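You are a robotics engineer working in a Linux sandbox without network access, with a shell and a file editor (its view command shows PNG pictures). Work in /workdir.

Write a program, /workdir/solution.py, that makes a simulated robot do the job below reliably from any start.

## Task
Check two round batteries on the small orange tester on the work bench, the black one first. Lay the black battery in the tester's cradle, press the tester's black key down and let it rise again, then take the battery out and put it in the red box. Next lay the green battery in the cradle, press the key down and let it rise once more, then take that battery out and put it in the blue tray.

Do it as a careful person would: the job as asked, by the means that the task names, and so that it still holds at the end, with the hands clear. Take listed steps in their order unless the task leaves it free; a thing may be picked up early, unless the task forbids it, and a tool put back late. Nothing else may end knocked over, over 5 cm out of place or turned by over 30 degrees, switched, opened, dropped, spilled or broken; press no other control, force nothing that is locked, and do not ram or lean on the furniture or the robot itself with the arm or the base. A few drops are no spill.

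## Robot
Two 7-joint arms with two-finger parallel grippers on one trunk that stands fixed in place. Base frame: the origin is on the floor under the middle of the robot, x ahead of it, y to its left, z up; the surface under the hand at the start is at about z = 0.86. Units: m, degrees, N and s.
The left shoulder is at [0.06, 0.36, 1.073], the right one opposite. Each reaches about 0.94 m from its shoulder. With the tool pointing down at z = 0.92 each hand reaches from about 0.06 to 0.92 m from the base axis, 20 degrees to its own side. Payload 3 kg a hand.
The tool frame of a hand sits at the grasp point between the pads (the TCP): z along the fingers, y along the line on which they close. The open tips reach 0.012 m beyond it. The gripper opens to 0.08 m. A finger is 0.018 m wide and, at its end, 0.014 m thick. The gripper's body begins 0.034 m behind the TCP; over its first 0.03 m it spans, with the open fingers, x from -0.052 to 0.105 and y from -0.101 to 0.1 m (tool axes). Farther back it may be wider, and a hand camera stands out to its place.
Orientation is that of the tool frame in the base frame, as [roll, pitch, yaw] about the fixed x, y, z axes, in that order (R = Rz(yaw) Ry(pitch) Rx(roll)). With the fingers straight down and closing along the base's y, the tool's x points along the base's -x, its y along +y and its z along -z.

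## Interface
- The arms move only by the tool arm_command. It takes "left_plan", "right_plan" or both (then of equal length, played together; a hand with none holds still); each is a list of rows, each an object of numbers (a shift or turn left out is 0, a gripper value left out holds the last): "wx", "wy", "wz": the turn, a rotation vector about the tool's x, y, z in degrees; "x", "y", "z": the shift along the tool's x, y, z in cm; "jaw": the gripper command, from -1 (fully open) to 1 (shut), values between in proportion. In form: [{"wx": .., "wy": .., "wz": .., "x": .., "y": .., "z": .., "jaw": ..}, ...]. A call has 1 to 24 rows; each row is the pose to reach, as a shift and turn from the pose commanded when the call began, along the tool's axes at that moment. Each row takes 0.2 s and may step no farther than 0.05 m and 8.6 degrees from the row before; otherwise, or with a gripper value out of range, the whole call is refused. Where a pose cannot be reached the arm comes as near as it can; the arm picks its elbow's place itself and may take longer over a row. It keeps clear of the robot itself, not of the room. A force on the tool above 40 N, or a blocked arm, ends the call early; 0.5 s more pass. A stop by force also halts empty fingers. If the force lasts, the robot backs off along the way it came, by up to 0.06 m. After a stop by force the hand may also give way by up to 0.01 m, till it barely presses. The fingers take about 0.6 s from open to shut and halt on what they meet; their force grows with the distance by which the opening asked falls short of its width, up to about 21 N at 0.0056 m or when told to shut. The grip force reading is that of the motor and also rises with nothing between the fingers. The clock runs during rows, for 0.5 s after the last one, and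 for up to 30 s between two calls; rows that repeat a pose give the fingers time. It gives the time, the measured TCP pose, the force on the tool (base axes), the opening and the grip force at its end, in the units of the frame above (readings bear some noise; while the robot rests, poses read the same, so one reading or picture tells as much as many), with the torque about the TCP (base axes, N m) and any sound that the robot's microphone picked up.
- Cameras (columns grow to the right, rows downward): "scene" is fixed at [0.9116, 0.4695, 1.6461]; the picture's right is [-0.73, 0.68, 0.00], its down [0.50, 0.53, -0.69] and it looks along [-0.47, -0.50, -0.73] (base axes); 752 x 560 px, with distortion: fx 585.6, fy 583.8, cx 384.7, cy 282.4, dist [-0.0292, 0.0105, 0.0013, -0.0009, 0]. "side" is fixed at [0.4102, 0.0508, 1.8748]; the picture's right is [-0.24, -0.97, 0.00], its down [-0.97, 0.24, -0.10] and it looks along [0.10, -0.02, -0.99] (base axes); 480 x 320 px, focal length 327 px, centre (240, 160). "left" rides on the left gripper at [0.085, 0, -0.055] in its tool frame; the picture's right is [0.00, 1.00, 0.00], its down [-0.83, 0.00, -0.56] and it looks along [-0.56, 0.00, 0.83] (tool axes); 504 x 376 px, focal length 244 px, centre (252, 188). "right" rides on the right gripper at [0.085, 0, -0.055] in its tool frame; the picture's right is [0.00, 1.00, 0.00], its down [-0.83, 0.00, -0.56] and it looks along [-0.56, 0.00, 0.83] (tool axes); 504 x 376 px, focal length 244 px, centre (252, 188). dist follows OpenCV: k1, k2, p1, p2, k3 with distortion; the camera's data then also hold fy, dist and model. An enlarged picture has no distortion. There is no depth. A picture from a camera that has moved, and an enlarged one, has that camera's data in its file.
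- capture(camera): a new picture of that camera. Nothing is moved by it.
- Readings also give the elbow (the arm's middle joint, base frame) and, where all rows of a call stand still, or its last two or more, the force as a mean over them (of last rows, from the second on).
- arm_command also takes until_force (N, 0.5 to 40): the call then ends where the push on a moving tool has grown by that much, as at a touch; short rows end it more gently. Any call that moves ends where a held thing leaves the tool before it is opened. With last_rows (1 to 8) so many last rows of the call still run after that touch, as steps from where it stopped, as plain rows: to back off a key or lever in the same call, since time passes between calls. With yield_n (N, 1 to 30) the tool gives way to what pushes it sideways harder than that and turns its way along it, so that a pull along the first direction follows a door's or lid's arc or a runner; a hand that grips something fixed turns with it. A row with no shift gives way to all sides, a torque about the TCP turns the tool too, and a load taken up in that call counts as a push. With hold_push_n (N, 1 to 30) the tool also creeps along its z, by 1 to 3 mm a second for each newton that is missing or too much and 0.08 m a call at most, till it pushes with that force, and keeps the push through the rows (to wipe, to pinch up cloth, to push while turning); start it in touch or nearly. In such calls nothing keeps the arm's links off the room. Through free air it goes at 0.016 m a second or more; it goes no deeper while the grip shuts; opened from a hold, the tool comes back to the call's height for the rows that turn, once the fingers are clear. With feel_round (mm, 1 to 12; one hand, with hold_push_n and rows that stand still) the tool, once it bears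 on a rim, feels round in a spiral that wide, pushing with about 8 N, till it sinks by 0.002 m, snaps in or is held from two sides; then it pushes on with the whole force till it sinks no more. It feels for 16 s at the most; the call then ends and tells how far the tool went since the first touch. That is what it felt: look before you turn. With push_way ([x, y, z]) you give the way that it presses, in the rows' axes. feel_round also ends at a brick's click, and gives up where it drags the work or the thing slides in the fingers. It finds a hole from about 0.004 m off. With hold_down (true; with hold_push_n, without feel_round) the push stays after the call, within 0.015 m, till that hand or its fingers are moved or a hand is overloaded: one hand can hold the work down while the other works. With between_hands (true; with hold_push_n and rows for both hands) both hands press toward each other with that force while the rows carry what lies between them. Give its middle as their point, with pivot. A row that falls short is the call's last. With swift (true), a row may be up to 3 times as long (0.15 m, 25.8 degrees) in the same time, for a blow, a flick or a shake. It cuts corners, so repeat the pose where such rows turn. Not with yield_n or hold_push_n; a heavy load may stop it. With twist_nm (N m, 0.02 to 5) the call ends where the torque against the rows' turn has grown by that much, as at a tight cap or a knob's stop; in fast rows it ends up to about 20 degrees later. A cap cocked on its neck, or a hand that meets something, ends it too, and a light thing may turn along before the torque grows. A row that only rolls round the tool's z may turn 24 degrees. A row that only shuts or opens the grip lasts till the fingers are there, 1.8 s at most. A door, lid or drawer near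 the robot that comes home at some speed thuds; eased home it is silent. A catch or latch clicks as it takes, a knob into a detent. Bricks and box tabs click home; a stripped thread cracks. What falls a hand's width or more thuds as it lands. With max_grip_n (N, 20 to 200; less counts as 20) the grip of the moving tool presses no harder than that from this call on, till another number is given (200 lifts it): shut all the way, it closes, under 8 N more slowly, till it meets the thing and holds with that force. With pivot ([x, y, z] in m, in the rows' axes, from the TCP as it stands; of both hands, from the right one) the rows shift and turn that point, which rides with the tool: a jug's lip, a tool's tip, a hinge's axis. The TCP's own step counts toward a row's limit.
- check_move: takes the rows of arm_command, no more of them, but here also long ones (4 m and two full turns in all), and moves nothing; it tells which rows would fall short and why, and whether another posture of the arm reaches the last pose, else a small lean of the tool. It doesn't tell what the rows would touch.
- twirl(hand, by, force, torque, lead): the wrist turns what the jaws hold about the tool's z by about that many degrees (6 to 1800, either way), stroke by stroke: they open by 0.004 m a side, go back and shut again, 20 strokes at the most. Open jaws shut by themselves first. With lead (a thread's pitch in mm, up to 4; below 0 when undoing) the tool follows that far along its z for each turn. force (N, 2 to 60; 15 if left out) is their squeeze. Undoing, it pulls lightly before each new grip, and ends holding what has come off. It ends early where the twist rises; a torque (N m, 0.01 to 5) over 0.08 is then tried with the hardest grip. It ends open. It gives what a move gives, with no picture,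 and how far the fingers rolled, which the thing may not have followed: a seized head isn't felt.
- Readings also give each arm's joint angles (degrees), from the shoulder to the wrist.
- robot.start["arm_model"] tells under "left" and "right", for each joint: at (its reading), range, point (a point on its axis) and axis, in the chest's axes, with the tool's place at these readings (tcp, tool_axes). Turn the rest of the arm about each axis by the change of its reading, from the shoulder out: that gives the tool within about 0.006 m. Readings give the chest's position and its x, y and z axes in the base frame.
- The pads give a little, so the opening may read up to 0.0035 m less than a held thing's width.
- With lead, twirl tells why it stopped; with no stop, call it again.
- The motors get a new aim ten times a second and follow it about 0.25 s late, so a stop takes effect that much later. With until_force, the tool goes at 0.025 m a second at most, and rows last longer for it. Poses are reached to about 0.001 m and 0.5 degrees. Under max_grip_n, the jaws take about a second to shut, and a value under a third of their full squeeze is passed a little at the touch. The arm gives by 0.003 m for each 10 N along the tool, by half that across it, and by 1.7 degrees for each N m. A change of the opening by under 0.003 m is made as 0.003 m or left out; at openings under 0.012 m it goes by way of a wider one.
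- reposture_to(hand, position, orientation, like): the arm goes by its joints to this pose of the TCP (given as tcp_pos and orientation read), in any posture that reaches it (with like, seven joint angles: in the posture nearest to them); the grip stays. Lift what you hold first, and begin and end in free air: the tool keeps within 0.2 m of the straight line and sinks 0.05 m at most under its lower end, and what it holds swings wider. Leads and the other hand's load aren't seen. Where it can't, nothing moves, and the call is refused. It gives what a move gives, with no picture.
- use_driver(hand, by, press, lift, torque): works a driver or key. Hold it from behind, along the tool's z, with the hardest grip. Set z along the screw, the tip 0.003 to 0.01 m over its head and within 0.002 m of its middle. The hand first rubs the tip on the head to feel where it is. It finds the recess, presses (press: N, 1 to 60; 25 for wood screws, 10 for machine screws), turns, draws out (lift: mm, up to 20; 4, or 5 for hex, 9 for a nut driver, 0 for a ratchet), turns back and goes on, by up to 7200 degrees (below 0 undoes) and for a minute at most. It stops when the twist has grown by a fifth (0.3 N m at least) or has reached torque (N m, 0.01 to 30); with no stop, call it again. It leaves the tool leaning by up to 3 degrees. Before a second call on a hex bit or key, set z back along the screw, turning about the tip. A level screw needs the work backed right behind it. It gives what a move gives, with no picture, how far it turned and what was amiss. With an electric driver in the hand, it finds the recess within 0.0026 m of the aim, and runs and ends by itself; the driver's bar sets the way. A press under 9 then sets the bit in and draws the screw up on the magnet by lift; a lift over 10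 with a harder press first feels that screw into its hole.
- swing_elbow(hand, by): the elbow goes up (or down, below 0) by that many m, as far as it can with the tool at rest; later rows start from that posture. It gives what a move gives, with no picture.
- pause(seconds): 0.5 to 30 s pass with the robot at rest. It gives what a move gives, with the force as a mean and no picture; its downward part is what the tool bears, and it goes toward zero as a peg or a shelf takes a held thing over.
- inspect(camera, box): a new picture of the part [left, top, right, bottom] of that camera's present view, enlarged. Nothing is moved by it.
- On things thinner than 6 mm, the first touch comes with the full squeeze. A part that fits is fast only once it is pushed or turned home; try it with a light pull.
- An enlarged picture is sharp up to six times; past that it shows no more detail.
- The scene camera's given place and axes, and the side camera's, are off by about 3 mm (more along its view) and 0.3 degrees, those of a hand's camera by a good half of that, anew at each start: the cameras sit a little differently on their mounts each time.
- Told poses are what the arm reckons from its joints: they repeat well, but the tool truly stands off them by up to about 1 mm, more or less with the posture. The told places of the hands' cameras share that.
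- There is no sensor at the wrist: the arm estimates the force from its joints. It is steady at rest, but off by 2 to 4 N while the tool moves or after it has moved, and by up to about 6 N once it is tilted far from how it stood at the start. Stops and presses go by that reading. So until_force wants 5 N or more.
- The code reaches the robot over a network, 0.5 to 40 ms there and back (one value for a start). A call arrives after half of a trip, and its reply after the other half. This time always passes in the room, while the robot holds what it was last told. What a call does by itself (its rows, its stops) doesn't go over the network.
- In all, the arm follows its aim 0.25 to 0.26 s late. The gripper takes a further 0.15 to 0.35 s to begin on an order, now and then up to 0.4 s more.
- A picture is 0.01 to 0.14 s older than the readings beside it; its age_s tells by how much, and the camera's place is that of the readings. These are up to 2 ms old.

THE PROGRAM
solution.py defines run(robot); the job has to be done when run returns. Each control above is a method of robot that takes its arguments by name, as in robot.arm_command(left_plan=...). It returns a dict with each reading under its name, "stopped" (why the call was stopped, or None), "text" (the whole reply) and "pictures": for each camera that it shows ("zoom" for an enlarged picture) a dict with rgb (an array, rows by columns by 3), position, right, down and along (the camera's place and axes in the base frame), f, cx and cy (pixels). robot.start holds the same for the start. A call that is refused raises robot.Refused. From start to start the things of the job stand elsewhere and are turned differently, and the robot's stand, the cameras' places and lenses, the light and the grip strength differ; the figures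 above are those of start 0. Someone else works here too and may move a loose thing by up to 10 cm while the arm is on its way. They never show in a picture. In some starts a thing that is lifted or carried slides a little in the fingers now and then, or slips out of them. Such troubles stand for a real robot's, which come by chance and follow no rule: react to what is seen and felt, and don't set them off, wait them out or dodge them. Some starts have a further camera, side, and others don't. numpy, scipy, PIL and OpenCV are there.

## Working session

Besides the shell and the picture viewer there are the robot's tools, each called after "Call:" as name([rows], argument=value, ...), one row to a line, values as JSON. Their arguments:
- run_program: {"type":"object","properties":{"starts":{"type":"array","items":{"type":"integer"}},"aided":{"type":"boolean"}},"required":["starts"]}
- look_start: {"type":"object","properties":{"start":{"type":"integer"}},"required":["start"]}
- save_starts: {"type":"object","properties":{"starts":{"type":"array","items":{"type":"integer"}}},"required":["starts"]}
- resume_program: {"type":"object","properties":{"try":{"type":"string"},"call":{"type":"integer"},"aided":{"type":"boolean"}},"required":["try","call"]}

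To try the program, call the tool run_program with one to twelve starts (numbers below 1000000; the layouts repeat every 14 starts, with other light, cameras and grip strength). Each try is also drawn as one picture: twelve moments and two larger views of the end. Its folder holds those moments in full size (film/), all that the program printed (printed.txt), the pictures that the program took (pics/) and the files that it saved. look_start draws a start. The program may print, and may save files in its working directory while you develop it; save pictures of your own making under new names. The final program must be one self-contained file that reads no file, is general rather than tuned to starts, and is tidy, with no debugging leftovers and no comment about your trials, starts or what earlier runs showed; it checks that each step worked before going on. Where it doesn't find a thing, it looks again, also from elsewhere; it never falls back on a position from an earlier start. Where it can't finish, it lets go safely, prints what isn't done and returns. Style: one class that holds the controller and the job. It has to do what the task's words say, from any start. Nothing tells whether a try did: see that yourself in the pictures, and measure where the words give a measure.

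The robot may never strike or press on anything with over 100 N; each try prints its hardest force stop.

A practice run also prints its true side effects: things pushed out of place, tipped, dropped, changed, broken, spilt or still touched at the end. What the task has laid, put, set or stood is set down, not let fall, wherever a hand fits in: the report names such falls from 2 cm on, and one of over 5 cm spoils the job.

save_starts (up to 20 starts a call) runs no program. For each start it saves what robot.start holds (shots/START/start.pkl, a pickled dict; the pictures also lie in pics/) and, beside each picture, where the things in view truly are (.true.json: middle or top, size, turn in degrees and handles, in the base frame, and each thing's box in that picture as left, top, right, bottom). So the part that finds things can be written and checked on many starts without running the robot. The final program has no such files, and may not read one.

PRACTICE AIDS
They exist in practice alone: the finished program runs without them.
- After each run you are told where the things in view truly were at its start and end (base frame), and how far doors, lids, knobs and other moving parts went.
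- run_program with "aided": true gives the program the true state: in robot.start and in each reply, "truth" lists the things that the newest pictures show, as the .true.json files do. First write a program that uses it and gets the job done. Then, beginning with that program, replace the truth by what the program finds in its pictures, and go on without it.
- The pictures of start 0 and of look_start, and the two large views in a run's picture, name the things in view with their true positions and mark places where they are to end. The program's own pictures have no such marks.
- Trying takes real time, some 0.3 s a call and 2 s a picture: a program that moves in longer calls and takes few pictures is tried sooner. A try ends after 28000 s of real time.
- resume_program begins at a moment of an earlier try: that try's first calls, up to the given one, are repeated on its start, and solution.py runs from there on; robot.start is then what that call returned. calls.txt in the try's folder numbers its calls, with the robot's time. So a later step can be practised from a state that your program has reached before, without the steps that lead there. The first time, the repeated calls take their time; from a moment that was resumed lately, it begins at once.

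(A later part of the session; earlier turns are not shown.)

View /workdir/w/sc2.png

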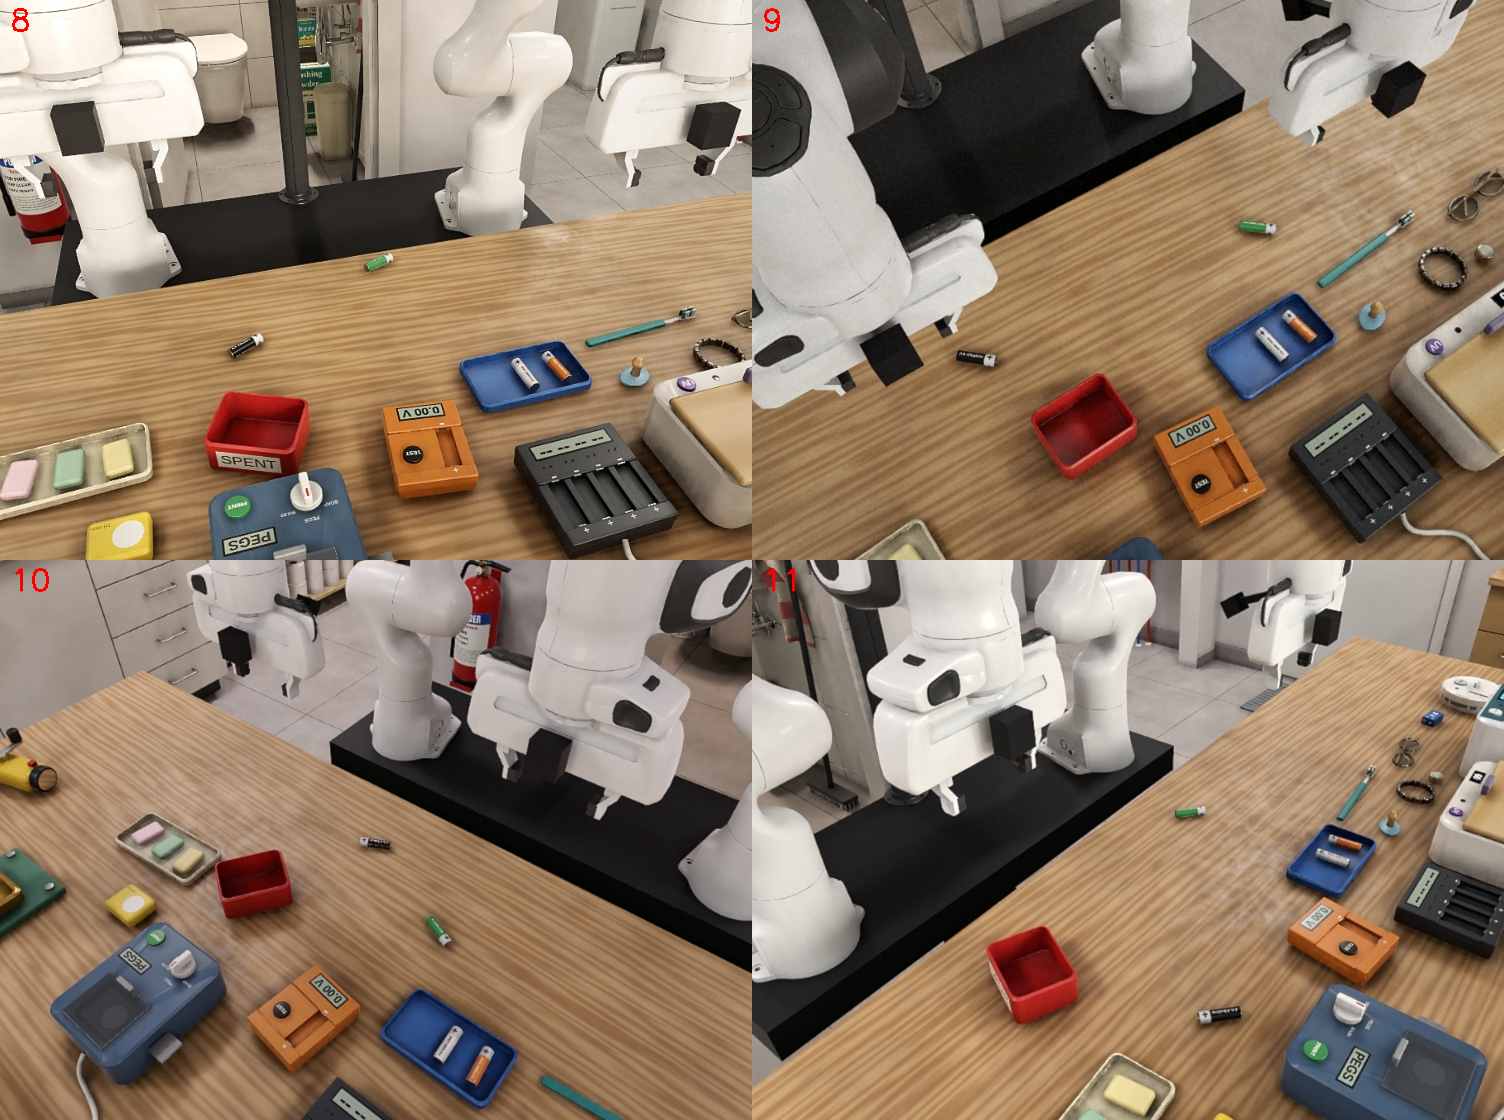

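View /workdir/w/sc3.png

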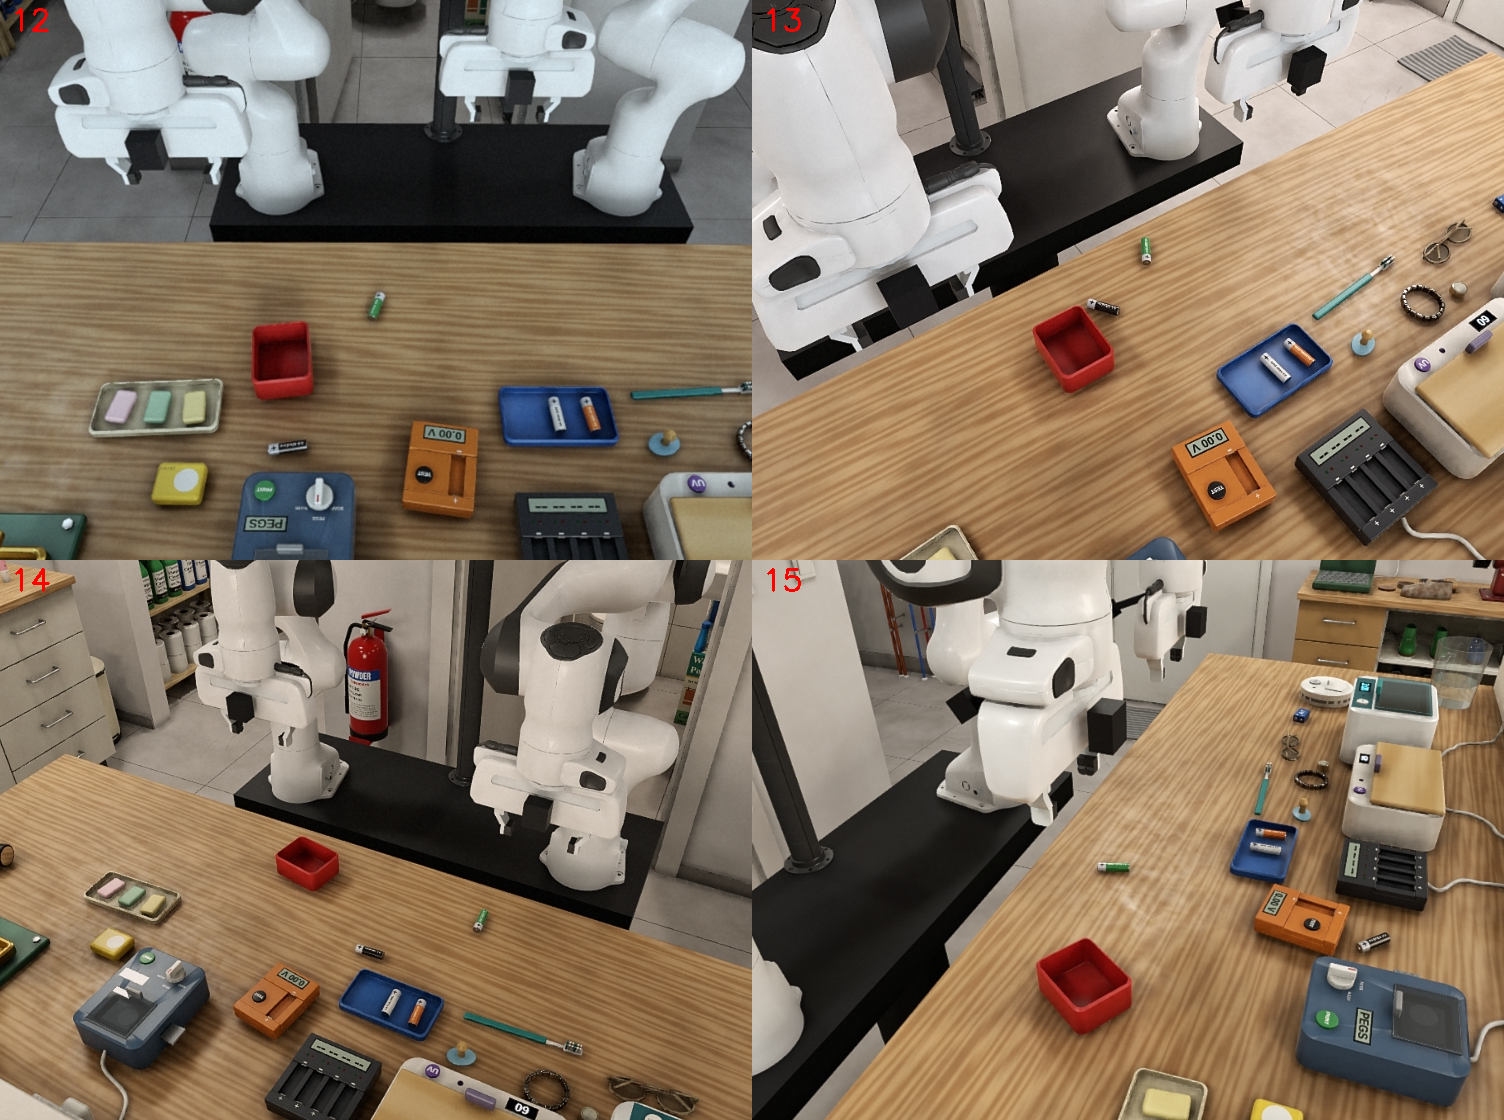

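```bash
cd /workdir; cat > w/base.py <<'EOF'
import numpy as np, cv2, pickle, time
from scipy.spatial.transform import Rotation as Rot

def down(yaw=0.0):
    return Rot.from_euler('z', yaw, degrees=True).as_matrix() @ np.diag([-1., 1., -1.])

class Ctl:
    def __init__(s, robot):
        s.r = robot; s.last = robot.start; s.pose = {}; s.log=[]
        for h in ('left', 'right'): s.sync(h)
    def meas(s, h):
        return np.array(s.last[h+'_tcp_pos']), Rot.from_euler('xyz', s.last[h+'_orientation'], degrees=True).as_matrix()
    def sync(s, h): s.pose[h] = s.meas(h)
    def rows(s, h, p, R, step=0.04, turn=7.0, jaw=None):
        p0, R0 = s.pose[h]
        d = R0.T @ (np.array(p) - p0); w = Rot.from_matrix(R0.T @ R).as_rotvec(degrees=True)
        n = max(1, int(np.ceil(max(np.linalg.norm(d)/step, np.linalg.norm(w)/turn))))
        rows = []
        for i in range(1, n+1):
            t = i/n
            row = dict(zip(('x','y','z','wx','wy','wz'), [float(v) for v in np.r_[d*t*100, w*t]]))
            if jaw is not None: row['jaw'] = jaw
            rows.append(row)
        return rows
    def move(s, h, p, R=None, step=0.04, turn=7.0, jaw=None, hold=0, **kw):
        if R is None: R = s.pose[h][1]
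        rows = s.rows(h, p, R, step, turn, jaw)
        if len(rows) + hold > 24:
            p0, R0 = s.pose[h]
            s.move(h, (p0+p)/2, R0 @ Rot.from_rotvec(Rot.from_matrix(R0.T@R).as_rotvec()/2).as_matrix(), step, turn, jaw, **kw)
            return s.move(h, p, R, step, turn, jaw, hold, **kw)
        rows += [rows[-1]]*hold
        s.last = s.r.arm_command(**{h+'_plan': rows}, **kw)
        s.pose[h] = (np.array(p, float), R)
        m = s.meas(h)
        print('move', h, np.round(p,4), '->', m[0], s.last[h+'_orientation'], 'F', s.last[h+'_ft_force'], 'gap', s.last[h+'_finger_gap'], s.last[h+'_finger_force'], s.last['stopped'], 't', s.last['time'], list(s.last.get('pictures', {})))
        if s.last['stopped']: s.sync(h)
        return s.last
    def keep(s, name, rep):
        s.log.append((name, rep)); pickle.dump(s.log, open('log.pkl','wb'))
        return rep
def proj(c, p):
    d = np.array(p) - c['position']
    return np.array([c['cx'] + c['f']*(d@c['right'])/(d@c['along']), c['cy'] + c['f']*(d@c['down'])/(d@c['along'])])
def zoom(s, cam, p, half):
    c = s.r.capture(camera=cam)['pictures'][cam]
    u = proj(c, p)
    return s.r.inspect(camera=cam, box=[int(u[0]-half), int(u[1]-half*.75), int(u[0]+half), int(u[1]+half*.75)])
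EOF
cat w/base.py > solution.py; cat >> solution.py <<'EOF'
def run(robot):
    s = Ctl(robot)
    print(robot.start.keys())
    T = np.array([0.75, 0.04, 0.89])
    r = s.keep('scene_t', zoom(s, 'scene', T, 62)); print(r['text'], {k:v for k,v in r['pictures']['zoom'].items() if k!='rgb'}, r['pictures']['zoom']['rgb'].shape)
    s.keep('scene_b', zoom(s, 'scene', [0.586,0.117,0.867], 40))
    s.keep('scene_g', zoom(s, 'scene', [0.433,0.259,0.867], 40))
    r = s.move('right', [0.72, 0.04, 1.02], down(0)); print(r['text'])
    s.keep('h1', robot.capture(camera='right'))
    s.keep('h1z', zoom(s, 'right', T, 100))
    s.move('right', [0.765, 0.058, 0.96], down(-8))
    s.keep('h2', robot.capture(camera='right'))
    s.keep('h2z', zoom(s, 'right', T, 130))
    s.keep('sc2', zoom(s, 'scene', [0.765,0.058,0.96], 150))
    s.move('right', [0.765, 0.058, 0.96], down(82))
    s.keep('h3', robot.capture(camera='right'))
    s.keep('h3z', zoom(s, 'right', T, 130))
    s.keep('sc3', zoom(s, 'scene', [0.765,0.058,0.96], 150))
    s.move('right', [0.765, 0.058, 0.96], down(82), jaw=1, hold=4)
    s.keep('sc4', zoom(s, 'scene', [0.765,0.058,0.96], 60))
    s.keep('h4', robot.capture(camera='right'))
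    s.move('right', [0.6, -0.1, 1.1], down(0))
EOF
```

```text
(no output)
```

Call:
run_program(starts=[0], aided=true)

```text
start 0: the program ran to its end; ended at 15 s after 27 calls; force stops 0; side effects: none; picture: runs/002_start0/film.png
truly, at the start (base frame, m): battery middle [0.586, 0.117, 0.867], turned -86.0 degrees; battery tester cradle top [0.765, 0.058, 0.882], turned -98.0 degrees; battery test button middle [0.765, 0.018, 0.888], slid to -0.0 (shut 0.0, open 0.003); spent battery box middle [0.448, -0.089, 0.882], turned -101.0 degrees; rechargeable battery middle [0.433, 0.259, 0.867], turned 4.0 degrees; battery tray top [0.67, 0.2, 0.863], turned -90.0 degrees; soap scrap middle [0.66, -0.29, 0.868], turned 98.0 degrees; print button middle [0.8, -0.168, 0.919], slid to -0.0 (shut 0.0, open 0.003); soap scrap middle [0.66, -0.34, 0.868], turned 90.0 degrees; label word dial middle [0.808, -0.104, 0.927], turned to -0.0 degrees (shut -60.0, open 60.0); soap scrap dish middle [0.66, -0.34, 0.867], turned -87.0 degrees; toothbrush middle [0.63, 0.402, 0.867], turned 94.0 degrees; rechargeable battery middle [0.67, 0.245, 0.87], turned -174.0 degrees; soap scrap middle [0.66, -0.39, 0.868], turned 82.0 degrees; rechargeable battery middle [0.67, 0.2, 0.87], turned -177.0 degrees; tape cassette middle [0.77, -0.285, 0.87], turned -90.0 degrees
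truly, at the end (base frame, m): battery middle [0.586, 0.117, 0.867], turned -86.0 degrees; battery tester cradle top [0.765, 0.058, 0.882], turned -98.0 degrees; battery test button middle [0.765, 0.018, 0.888], slid to -0.0 (shut 0.0, open 0.003); spent battery box middle [0.448, -0.089, 0.882], turned -101.0 degrees; rechargeable battery middle [0.433, 0.259, 0.867], turned 4.0 degrees; battery tray top [0.67, 0.2, 0.863], turned -90.0 degrees; label word dial middle [0.808, -0.104, 0.927], turned to -0.0 degrees (shut -60.0, open 60.0); print button middle [0.8, -0.168, 0.919], slid to -0.0 (shut 0.0, open 0.003); soap scrap middle [0.66, -0.29, 0.868], turned 98.0 degrees; battery tester middle [0.75, 0.04, 0.875], turned -98.0 degrees; soap scrap middle [0.66, -0.34, 0.868], turned 90.0 degrees; soap scrap dish middle [0.66, -0.34, 0.867], turned -87.0 degrees; tape cassette middle [0.77, -0.285, 0.87], turned -90.0 degrees; label printer middle [0.86, -0.117, 0.889], turned -90.0 degrees; label printer lid middle [0.898, -0.13, 0.923], turned to -0.0 degrees (shut 0.0, open 105.0); toothbrush middle [0.63, 0.402, 0.867], turned 94.0 degrees
truly, parts that move: battery test button slides from 0 (shut) to 3 (open) mm: -0 at the start, -0 to -0 on the way, -0 at the end; print button slides from 0 (shut) to 3 (open) mm: -0 at the start, -0 to -0 on the way, -0 at the end; label word dial turns from -60 (shut) to 60 (open) degrees: -0 at the start, -0 to -0 on the way, -0 at the end; label printer lid turns from 0 (shut) to 105 (open) degrees: -0 at the start, -0 to -0 on the way, -0 at the end; uv steriliser start button slides from 0 (shut) to 3 (open) mm: -0 at the start, -0 to -0 on the way, -0 at the end
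dict_keys(['stopped', 'text', 'time', 'left_tcp_pos', 'left_orientation', 'left_ft_force', 'left_torque', 'left_finger_gap', 'left_finger_force', 'left_joint angles', 'left_elbow', 'right_tcp_pos', 'right_orientation', 'right_ft_force', 'right_torque', 'right_finger_gap', 'right_finger_force', 'right_joint angles', 'right_elbow', 'chest position', 'chest axes', 'truth', 'pictures', 'arm_model'])
5.97 times; it has an f, cx and cy of its own {'position': array([0.9116, 0.4695, 1.6461]), 'right': array([-0.7312,  0.6822,  0.    ]), 'down': array([ 0.4961,  0.5317, -0.6865]), 'along': array([-0.4683, -0.5019, -0.7271]), 'f': 3497.2, 'cx': 1110.8, 'cy': -597.1, 'age_s': 0.08} (561, 752, 3)
move right [0.72 0.04 1.02] -> [0.7205 0.0381 1.0202] [179.9, 0.0, -180.0] F [-0.7, -0.7, -0.4] gap 0.08 0.1 None t 3.1 []
time: 3.1
left_tcp_pos: [0.4903, 0.3037, 1.1981]
left_orientation: [-180.0, 0.0, -180.0]
left_ft_force: [-0.2, -1.2, -1.8]
left_torque: [0.15, -0.05, -0.01]
left_finger_gap: 0.08
left_finger_force: 0.1
left_joint angles: [2.5, -22.9, 4.1, 123.7, 1.6, 79.2, 6.0]
left_elbow: [0.012, 0.356, 1.3961]
right_tcp_pos: [0.7205, 0.0381, 1.0202]
right_orientation: [179.9, 0.0, -180.0]
right_ft_force: [-0.7, -0.7, -0.4]
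right_torque: [0.16, -0.12, -0.12]
right_finger_gap: 0.08
right_finger_force: 0.1
right_joint angles: [26.5, 48.3, 8.5, 53.4, -6.3, 78.6, 33.5]
right_elbow: [0.314, -0.2191, 1.2219]
right joints allow a turn about the tool's z of: [90.0, -250.0]
chest position: [-0.0, 0.0001, 1.073]
chest axes: [[1.0, 0.0, 0.0], [0.0, 1.0, 0.0], [0.0, 0.0, 1.0]]
move right [0.765 0.058 0.96 ] -> [0.7444 0.0482 0.9877] [179.9, 0.0, 175.5] F [-0.4, -1.9, 0.8] gap 0.08 0.1 None t 4.5 []
move right [0.765 0.058 0.96 ] -> [0.744  0.0478 0.9876] [-179.9, -0.1, -94.4] F [-1.0, -0.5, 1.4] gap 0.08 0.1 None t 8.0 []
move right [0.765 0.058 0.96 ] -> [0.744  0.048  0.9874] [-179.9, -0.1, -94.4] F [-0.8, -0.1, 0.9] gap 0.0 15.8 None t 10.7 []
move right [ 0.6 -0.1  1.1] -> [ 0.5898 -0.118   1.1268] [179.9, 0.1, -176.4] F [-0.5, -0.4, 0.7] gap 0.0 16.0 None t 14.6 []
```

```bash
cd /workdir; ls -R runs/002_start0 | head -60; cat runs/002_start0/calls.txt | head -40
```

```text
runs/002_start0:
calls.txt
film
film.png
log.pkl
pics
printed.txt
solution.py

runs/002_start0/film:
00_0s.png
01_0s.png
02_0s.png
03_0s.png
04_0s.png
05_0s.png
06_5s.png
07_5s.png
08_8s.png
09_11s.png
10_11s.png
11_15s.png

runs/002_start0/pics:
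000_left.json
000_left.png
000_right.json
000_right.png
000_scene.json
000_scene.png
000_side.json
000_side.png
001_scene.json
001_scene.png
002_zoom.json
002_zoom.png
003_scene.json
003_scene.png
004_zoom.json
004_zoom.png
005_scene.json
005_scene.png
006_zoom.json
006_zoom.png
008_right.json
008_right.png
009_right.json
009_right.png
010_zoom.json
010_zoom.png
012_right.json
012_right.png
013_right.json
013_right.png
014_zoom.json
014_zoom.png
015_scene.json
015_scene.png
016_zoom.json
016_zoom.png
1 0.0 s capture
2 0.1 s inspect
3 0.1 s capture
4 0.2 s inspect
5 0.2 s capture
6 0.2 s inspect
7 3.1 s arm_command
8 3.1 s capture
9 3.2 s capture
10 3.2 s inspect
11 4.5 s arm_command
12 4.6 s capture
13 4.6 s capture
14 4.6 s inspect
15 4.7 s capture
16 4.7 s inspect
17 8.0 s arm_command
18 8.0 s capture
19 8.1 s capture
20 8.1 s inspect
21 8.1 s capture
22 8.2 s inspect
23 10.7 s arm_command
24 10.7 s capture
25 10.7 s inspect
26 10.8 s capture
27 14.6 s arm_command
```

View /workdir/runs/002_start0/film.png

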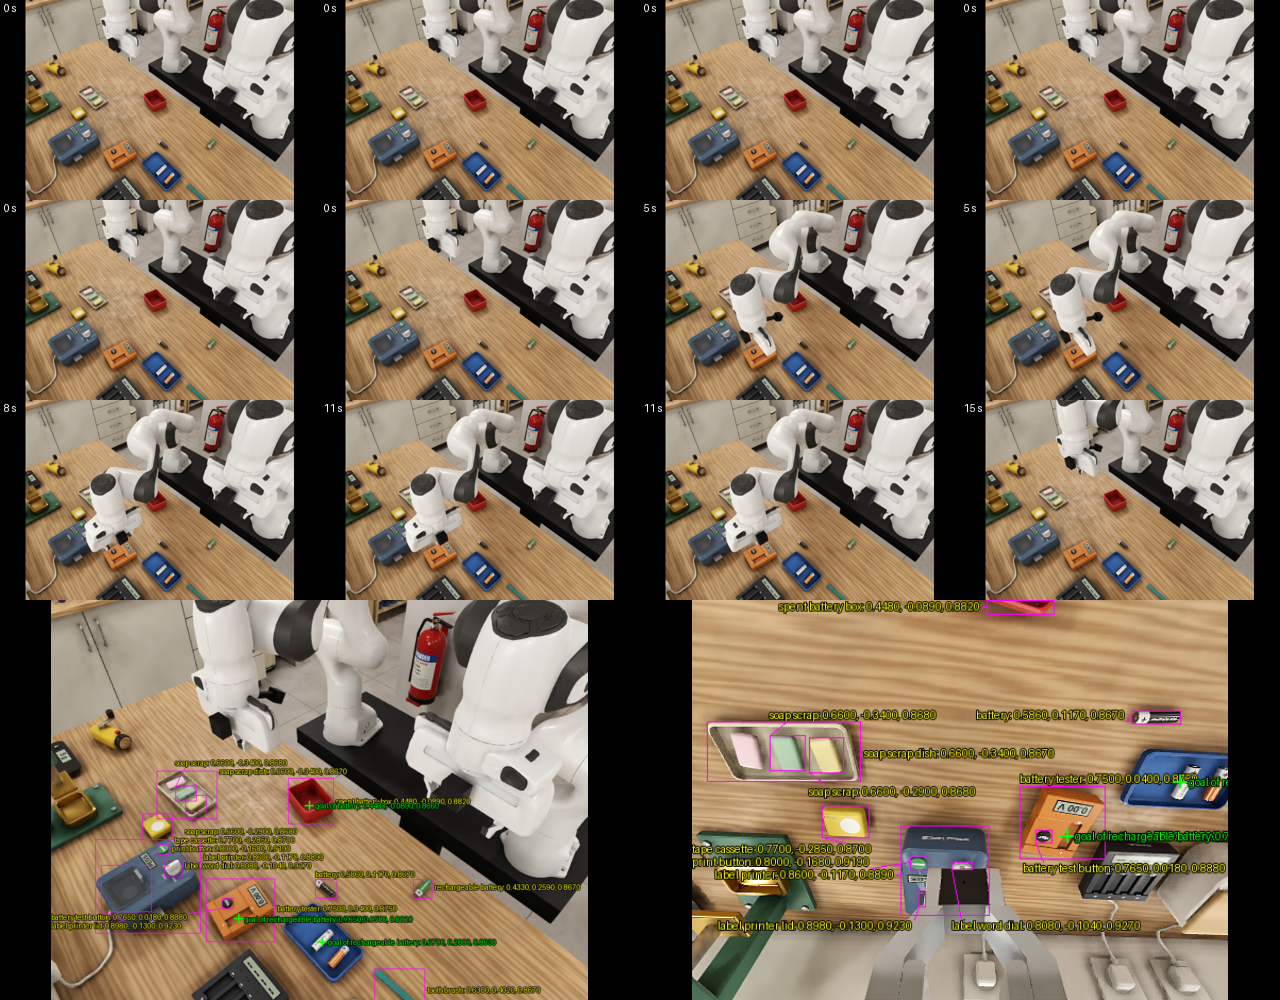

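```bash
cd /workdir; python3 -c "
import pickle,cv2,numpy as np
L=dict(pickle.load(open('runs/002_start0/log.pkl','rb')))
def g(n):
    p=list(L[n]['pictures'].values())[0]; print(n,p['rgb'].shape,p['f'])
    return cv2.resize(p['rgb'][:,:,::-1],(752,560))
cv2.imwrite('w/a.png',np.vstack([np.hstack([g('scene_t'),g('h2z')]),np.hstack([g('scene_b'),g('scene_g')])]))
cv2.imwrite('w/b.png',np.vstack([np.hstack([g('h3z'),g('h4')]),np.hstack([g('sc3'),g('sc4')])]))
"
```

```text
scene_t (561, 752, 3) 3497.2
h2z (376, 504, 3) 471.3
scene_b (561, 752, 3) 5448.2
scene_g (561, 752, 3) 5418.3
h3z (376, 504, 3) 471.3
h4 (376, 504, 3) 244.4
sc3 (561, 752, 3) 1443.1
sc4 (561, 752, 3) 3615.5
```

View /workdir/w/a.png

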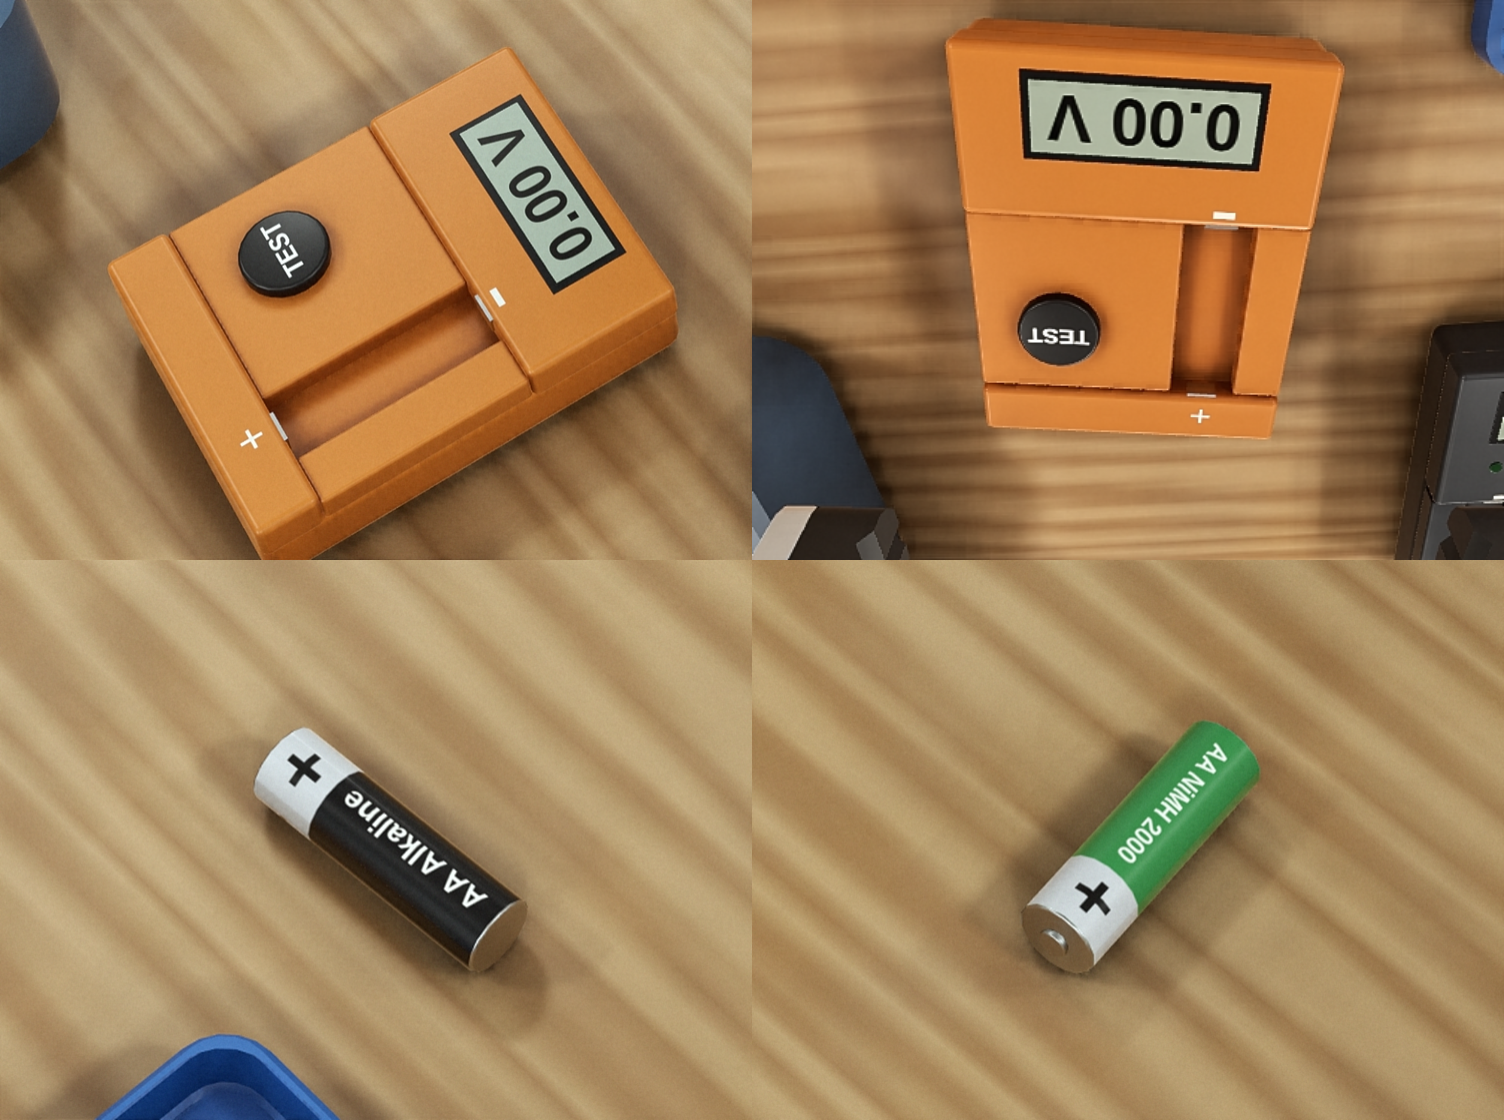

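View /workdir/w/b.png

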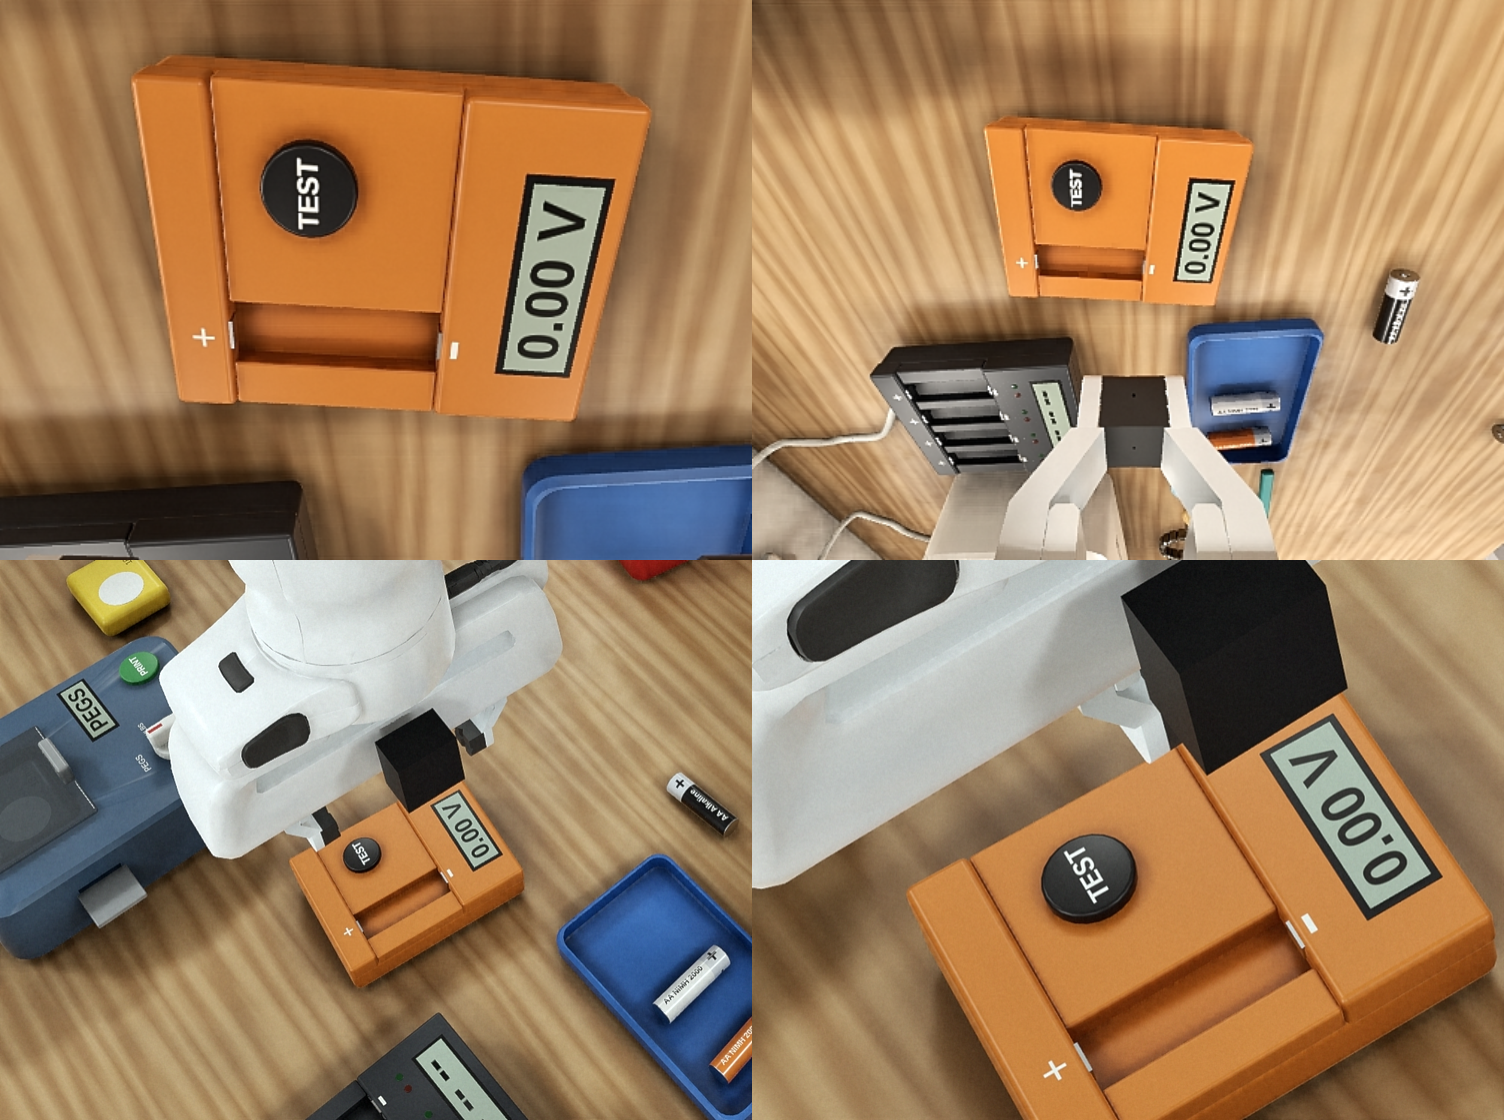

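```bash
cd /workdir; cat w/base.py > solution.py; cat >> solution.py <<'EOF'
def th(r, name):
    for t in r.get('truth', []):
        if t['name'] == name: print('   truth', {k:v for k,v in t.items() if k!='box'})
def run(robot):
    s = Ctl(robot)
    print(type(robot.start['truth']), str(robot.start['truth'])[:600])
    h='left'
    s.move('right', [0.4, -0.45, 1.15], down(0))
    def pause(t=1.0):
        s.last = robot.pause(seconds=t); print('  pause', s.last[h+'_tcp_pos'], s.last[h+'_orientation'], s.last[h+'_ft_force'], s.last[h+'_torque'], s.last[h+'_finger_gap'], s.last[h+'_finger_force'])
    def probe(p, R, z0, z1, jaw):
        s.move(h, [p[0],p[1],z0+0.02], R, jaw=jaw); pause()
        for z in np.arange(z0, z1-1e-6, -0.001):
            s.move(h, [p[0],p[1],z], R, hold=2)
            if abs(s.last[h+'_ft_force'][2])>22: break
        s.move(h, [p[0],p[1],0.95], R)
    s.move(h, [0.5, 0.15, 0.95], down(0), jaw=1); pause(); pause()
    print('table closed'); probe([0.5,0.15], down(0), 0.875, 0.862, 1)
    print('table open'); probe([0.5,0.15], down(0), 0.875, 0.862, 0.4)
    print('cradle sides'); probe([0.765,0.058], down(-8), 0.903, 0.890, 0.4)
    print('display block'); probe([0.715,0.045], down(-8), 0.905, 0.892, 1)
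    print('key'); probe([0.765,0.018], down(-8), 0.907, 0.890, 1)
    s.keep('t', zoom(s,'scene',[0.75,0.04,0.89],62))
    r = robot.capture(camera='left'); 
    for t in r['truth']: print(t)
EOF
```

```text
(no output)
```

Call:
run_program(starts=[0], aided=true)

```text
start 0: the program ran to its end; ended at 108 s after 94 calls; force stops 0; side effects: none; picture: runs/003_start0/film.png
truly, at the start (base frame, m): battery middle [0.586, 0.117, 0.867], turned -86.0 degrees; battery tester cradle top [0.765, 0.058, 0.882], turned -98.0 degrees; battery test button middle [0.765, 0.018, 0.888], slid to -0.0 (shut 0.0, open 0.003); spent battery box middle [0.448, -0.089, 0.882], turned -101.0 degrees; rechargeable battery middle [0.433, 0.259, 0.867], turned 4.0 degrees; battery tray top [0.67, 0.2, 0.863], turned -90.0 degrees; soap scrap middle [0.66, -0.29, 0.868], turned 98.0 degrees; print button middle [0.8, -0.168, 0.919], slid to -0.0 (shut 0.0, open 0.003); soap scrap middle [0.66, -0.34, 0.868], turned 90.0 degrees; label word dial middle [0.808, -0.104, 0.927], turned to -0.0 degrees (shut -60.0, open 60.0); soap scrap dish middle [0.66, -0.34, 0.867], turned -87.0 degrees; toothbrush middle [0.63, 0.402, 0.867], turned 94.0 degrees; rechargeable battery middle [0.67, 0.245, 0.87], turned -174.0 degrees; soap scrap middle [0.66, -0.39, 0.868], turned 82.0 degrees; rechargeable battery middle [0.67, 0.2, 0.87], turned -177.0 degrees; tape cassette middle [0.77, -0.285, 0.87], turned -90.0 degrees
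truly, at the end (base frame, m): battery middle [0.586, 0.117, 0.867], turned -86.0 degrees; battery tester cradle top [0.765, 0.058, 0.882], turned -98.0 degrees; battery test button middle [0.765, 0.018, 0.888], slid to -0.0 (shut 0.0, open 0.003); spent battery box middle [0.448, -0.089, 0.882], turned -101.0 degrees; rechargeable battery middle [0.433, 0.259, 0.867], turned 4.0 degrees; battery tray top [0.67, 0.2, 0.863], turned -90.0 degrees; battery tester middle [0.75, 0.04, 0.875], turned -98.0 degrees; label word dial middle [0.808, -0.104, 0.927], turned to -0.0 degrees (shut -60.0, open 60.0); label printer middle [0.86, -0.117, 0.889], turned -90.0 degrees; print button middle [0.8, -0.168, 0.919], slid to -0.0 (shut 0.0, open 0.003); battery charger middle [0.85, 0.185, 0.876], turned -90.0 degrees; label printer lid middle [0.898, -0.13, 0.923], turned to -0.0 degrees (shut 0.0, open 105.0); rechargeable battery middle [0.67, 0.2, 0.87], turned -177.0 degrees; battery tray middle [0.67, 0.2, 0.868], turned -90.0 degrees; rechargeable battery middle [0.67, 0.245, 0.87], turned -174.0 degrees; label printer cord middle [1.012, -0.068, 0.874]
truly, parts that move: battery test button slides from 0 (shut) to 3 (open) mm: -0 at the start, -0 to 3 on the way, -0 at the end; print button slides from 0 (shut) to 3 (open) mm: -0 at the start, -0 to -0 on the way, -0 at the end; label word dial turns from -60 (shut) to 60 (open) degrees: -0 at the start, -0 to -0 on the way, -0 at the end; uv steriliser start button slides from 0 (shut) to 3 (open) mm: -0 at the start, -0 to -0 on the way, -0 at the end; label printer lid turns from 0 (shut) to 105 (open) degrees: -0 at the start, -0 to -0 on the way, -0 at the end
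] gap 0.0 16.5 None t 108.3 []
{'name': 'battery', 'centre': [0.586, 0.117, 0.867], 'size': [0.05, 0.013, 0.013], 'yaw': -86.0, 'tilt': 0, 'foot_top_z': [0.86, 0.873]}
{'name': 'battery tester cradle', 'top': [0.765, 0.058, 0.882], 'size': [0.018, 0.054], 'yaw': -98.0}
{'name': 'battery test button', 'centre': [0.765, 0.018, 0.888], 'handles': [[0.765, 0.018, 0.892]], 'moves': 'slides', 'axis': [0.0, 0.0, -1.0], 'now': -0.0, 'shut_open': [0.0, 0.003]}
{'name': 'spent battery box', 'centre': [0.448, -0.089, 0.882], 'size': [0.1, 0.08, 0.045], 'yaw': -101.0, 'tilt': 0, 'foot_top_z': [0.86, 0.905]}
{'name': 'rechargeable battery', 'centre': [0.433, 0.259, 0.867], 'size': [0.05, 0.013, 0.013], 'yaw': 4.0, 'tilt': 0, 'foot_top_z': [0.86, 0.873]}
{'name': 'battery tray', 'top': [0.67, 0.2, 0.863], 'size': [0.138, 0.073], 'yaw': -90.0}
{'name': 'battery tester', 'centre': [0.75, 0.04, 0.875], 'size': [0.085, 0.11, 0.03], 'yaw': -98.0, 'tilt': 0, 'foot_top_z': [0.86, 0.89]}
{'name': 'label word dial', 'centre': [0.808, -0.104, 0.927], 'handles': [[0.808, -0.104, 0.935]], 'moves': 'turns', 'axis': [0.0, 0.0, -1.0], 'pivot': [0.808, -0.104, 0.919], 'now': -0.0, 'shut_open': [-60.0, 60.0]}
{'name': 'label printer', 'centre': [0.86, -0.117, 0.889], 'size': [0.155, 0.17, 0.059], 'yaw': -90.0, 'tilt': 0, 'foot_top_z': [0.86, 0.919]}
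{'name': 'print button', 'centre': [0.8, -0.168, 0.919], 'handles': [[0.8, -0.168, 0.923]], 'moves': 'slides', 'axis': [0.0, 0.0, -1.0], 'now': -0.0, 'shut_open': [0.0, 0.003]}
{'name': 'battery charger', 'centre': [0.85, 0.185, 0.876], 'size': [0.118, 0.125, 0.032], 'yaw': -90.0, 'tilt': 0, 'foot_top_z': [0.86, 0.892]}
{'name': 'label printer lid', 'centre': [0.898, -0.13, 0.923], 'handles': [[0.87, -0.13, 0.933]], 'moves': 'turns', 'axis': [0.0, 1.0, 0.0], 'pivot': [0.938, -0.13, 0.921], 'now': -0.0, 'shut_open': [0.0, 105.0]}
{'name': 'rechargeable battery', 'centre': [0.67, 0.2, 0.87], 'size': [0.05, 0.013, 0.013], 'yaw': -177.0, 'tilt': 0, 'foot_top_z': [0.863, 0.876]}
{'name': 'battery tray', 'centre': [0.67, 0.2, 0.868], 'size': [0.15, 0.085, 0.016], 'yaw': -90.0, 'tilt': 0, 'foot_top_z': [0.86, 0.876]}
{'name': 'rechargeable battery', 'centre': [0.67, 0.245, 0.87], 'size': [0.05, 0.013, 0.013], 'yaw': -174.0, 'tilt': 0, 'foot_top_z': [0.863, 0.876]}
{'name': 'label printer cord', 'centre': [1.012, -0.068, 0.874], 'corners': [[0.946, -0.13, 0.884], [0.946, -0.13, 0.884], [1.067, -0.04, 0.897], [1.066, -0.039, 0.882]], 'top_z': 0.925}
```

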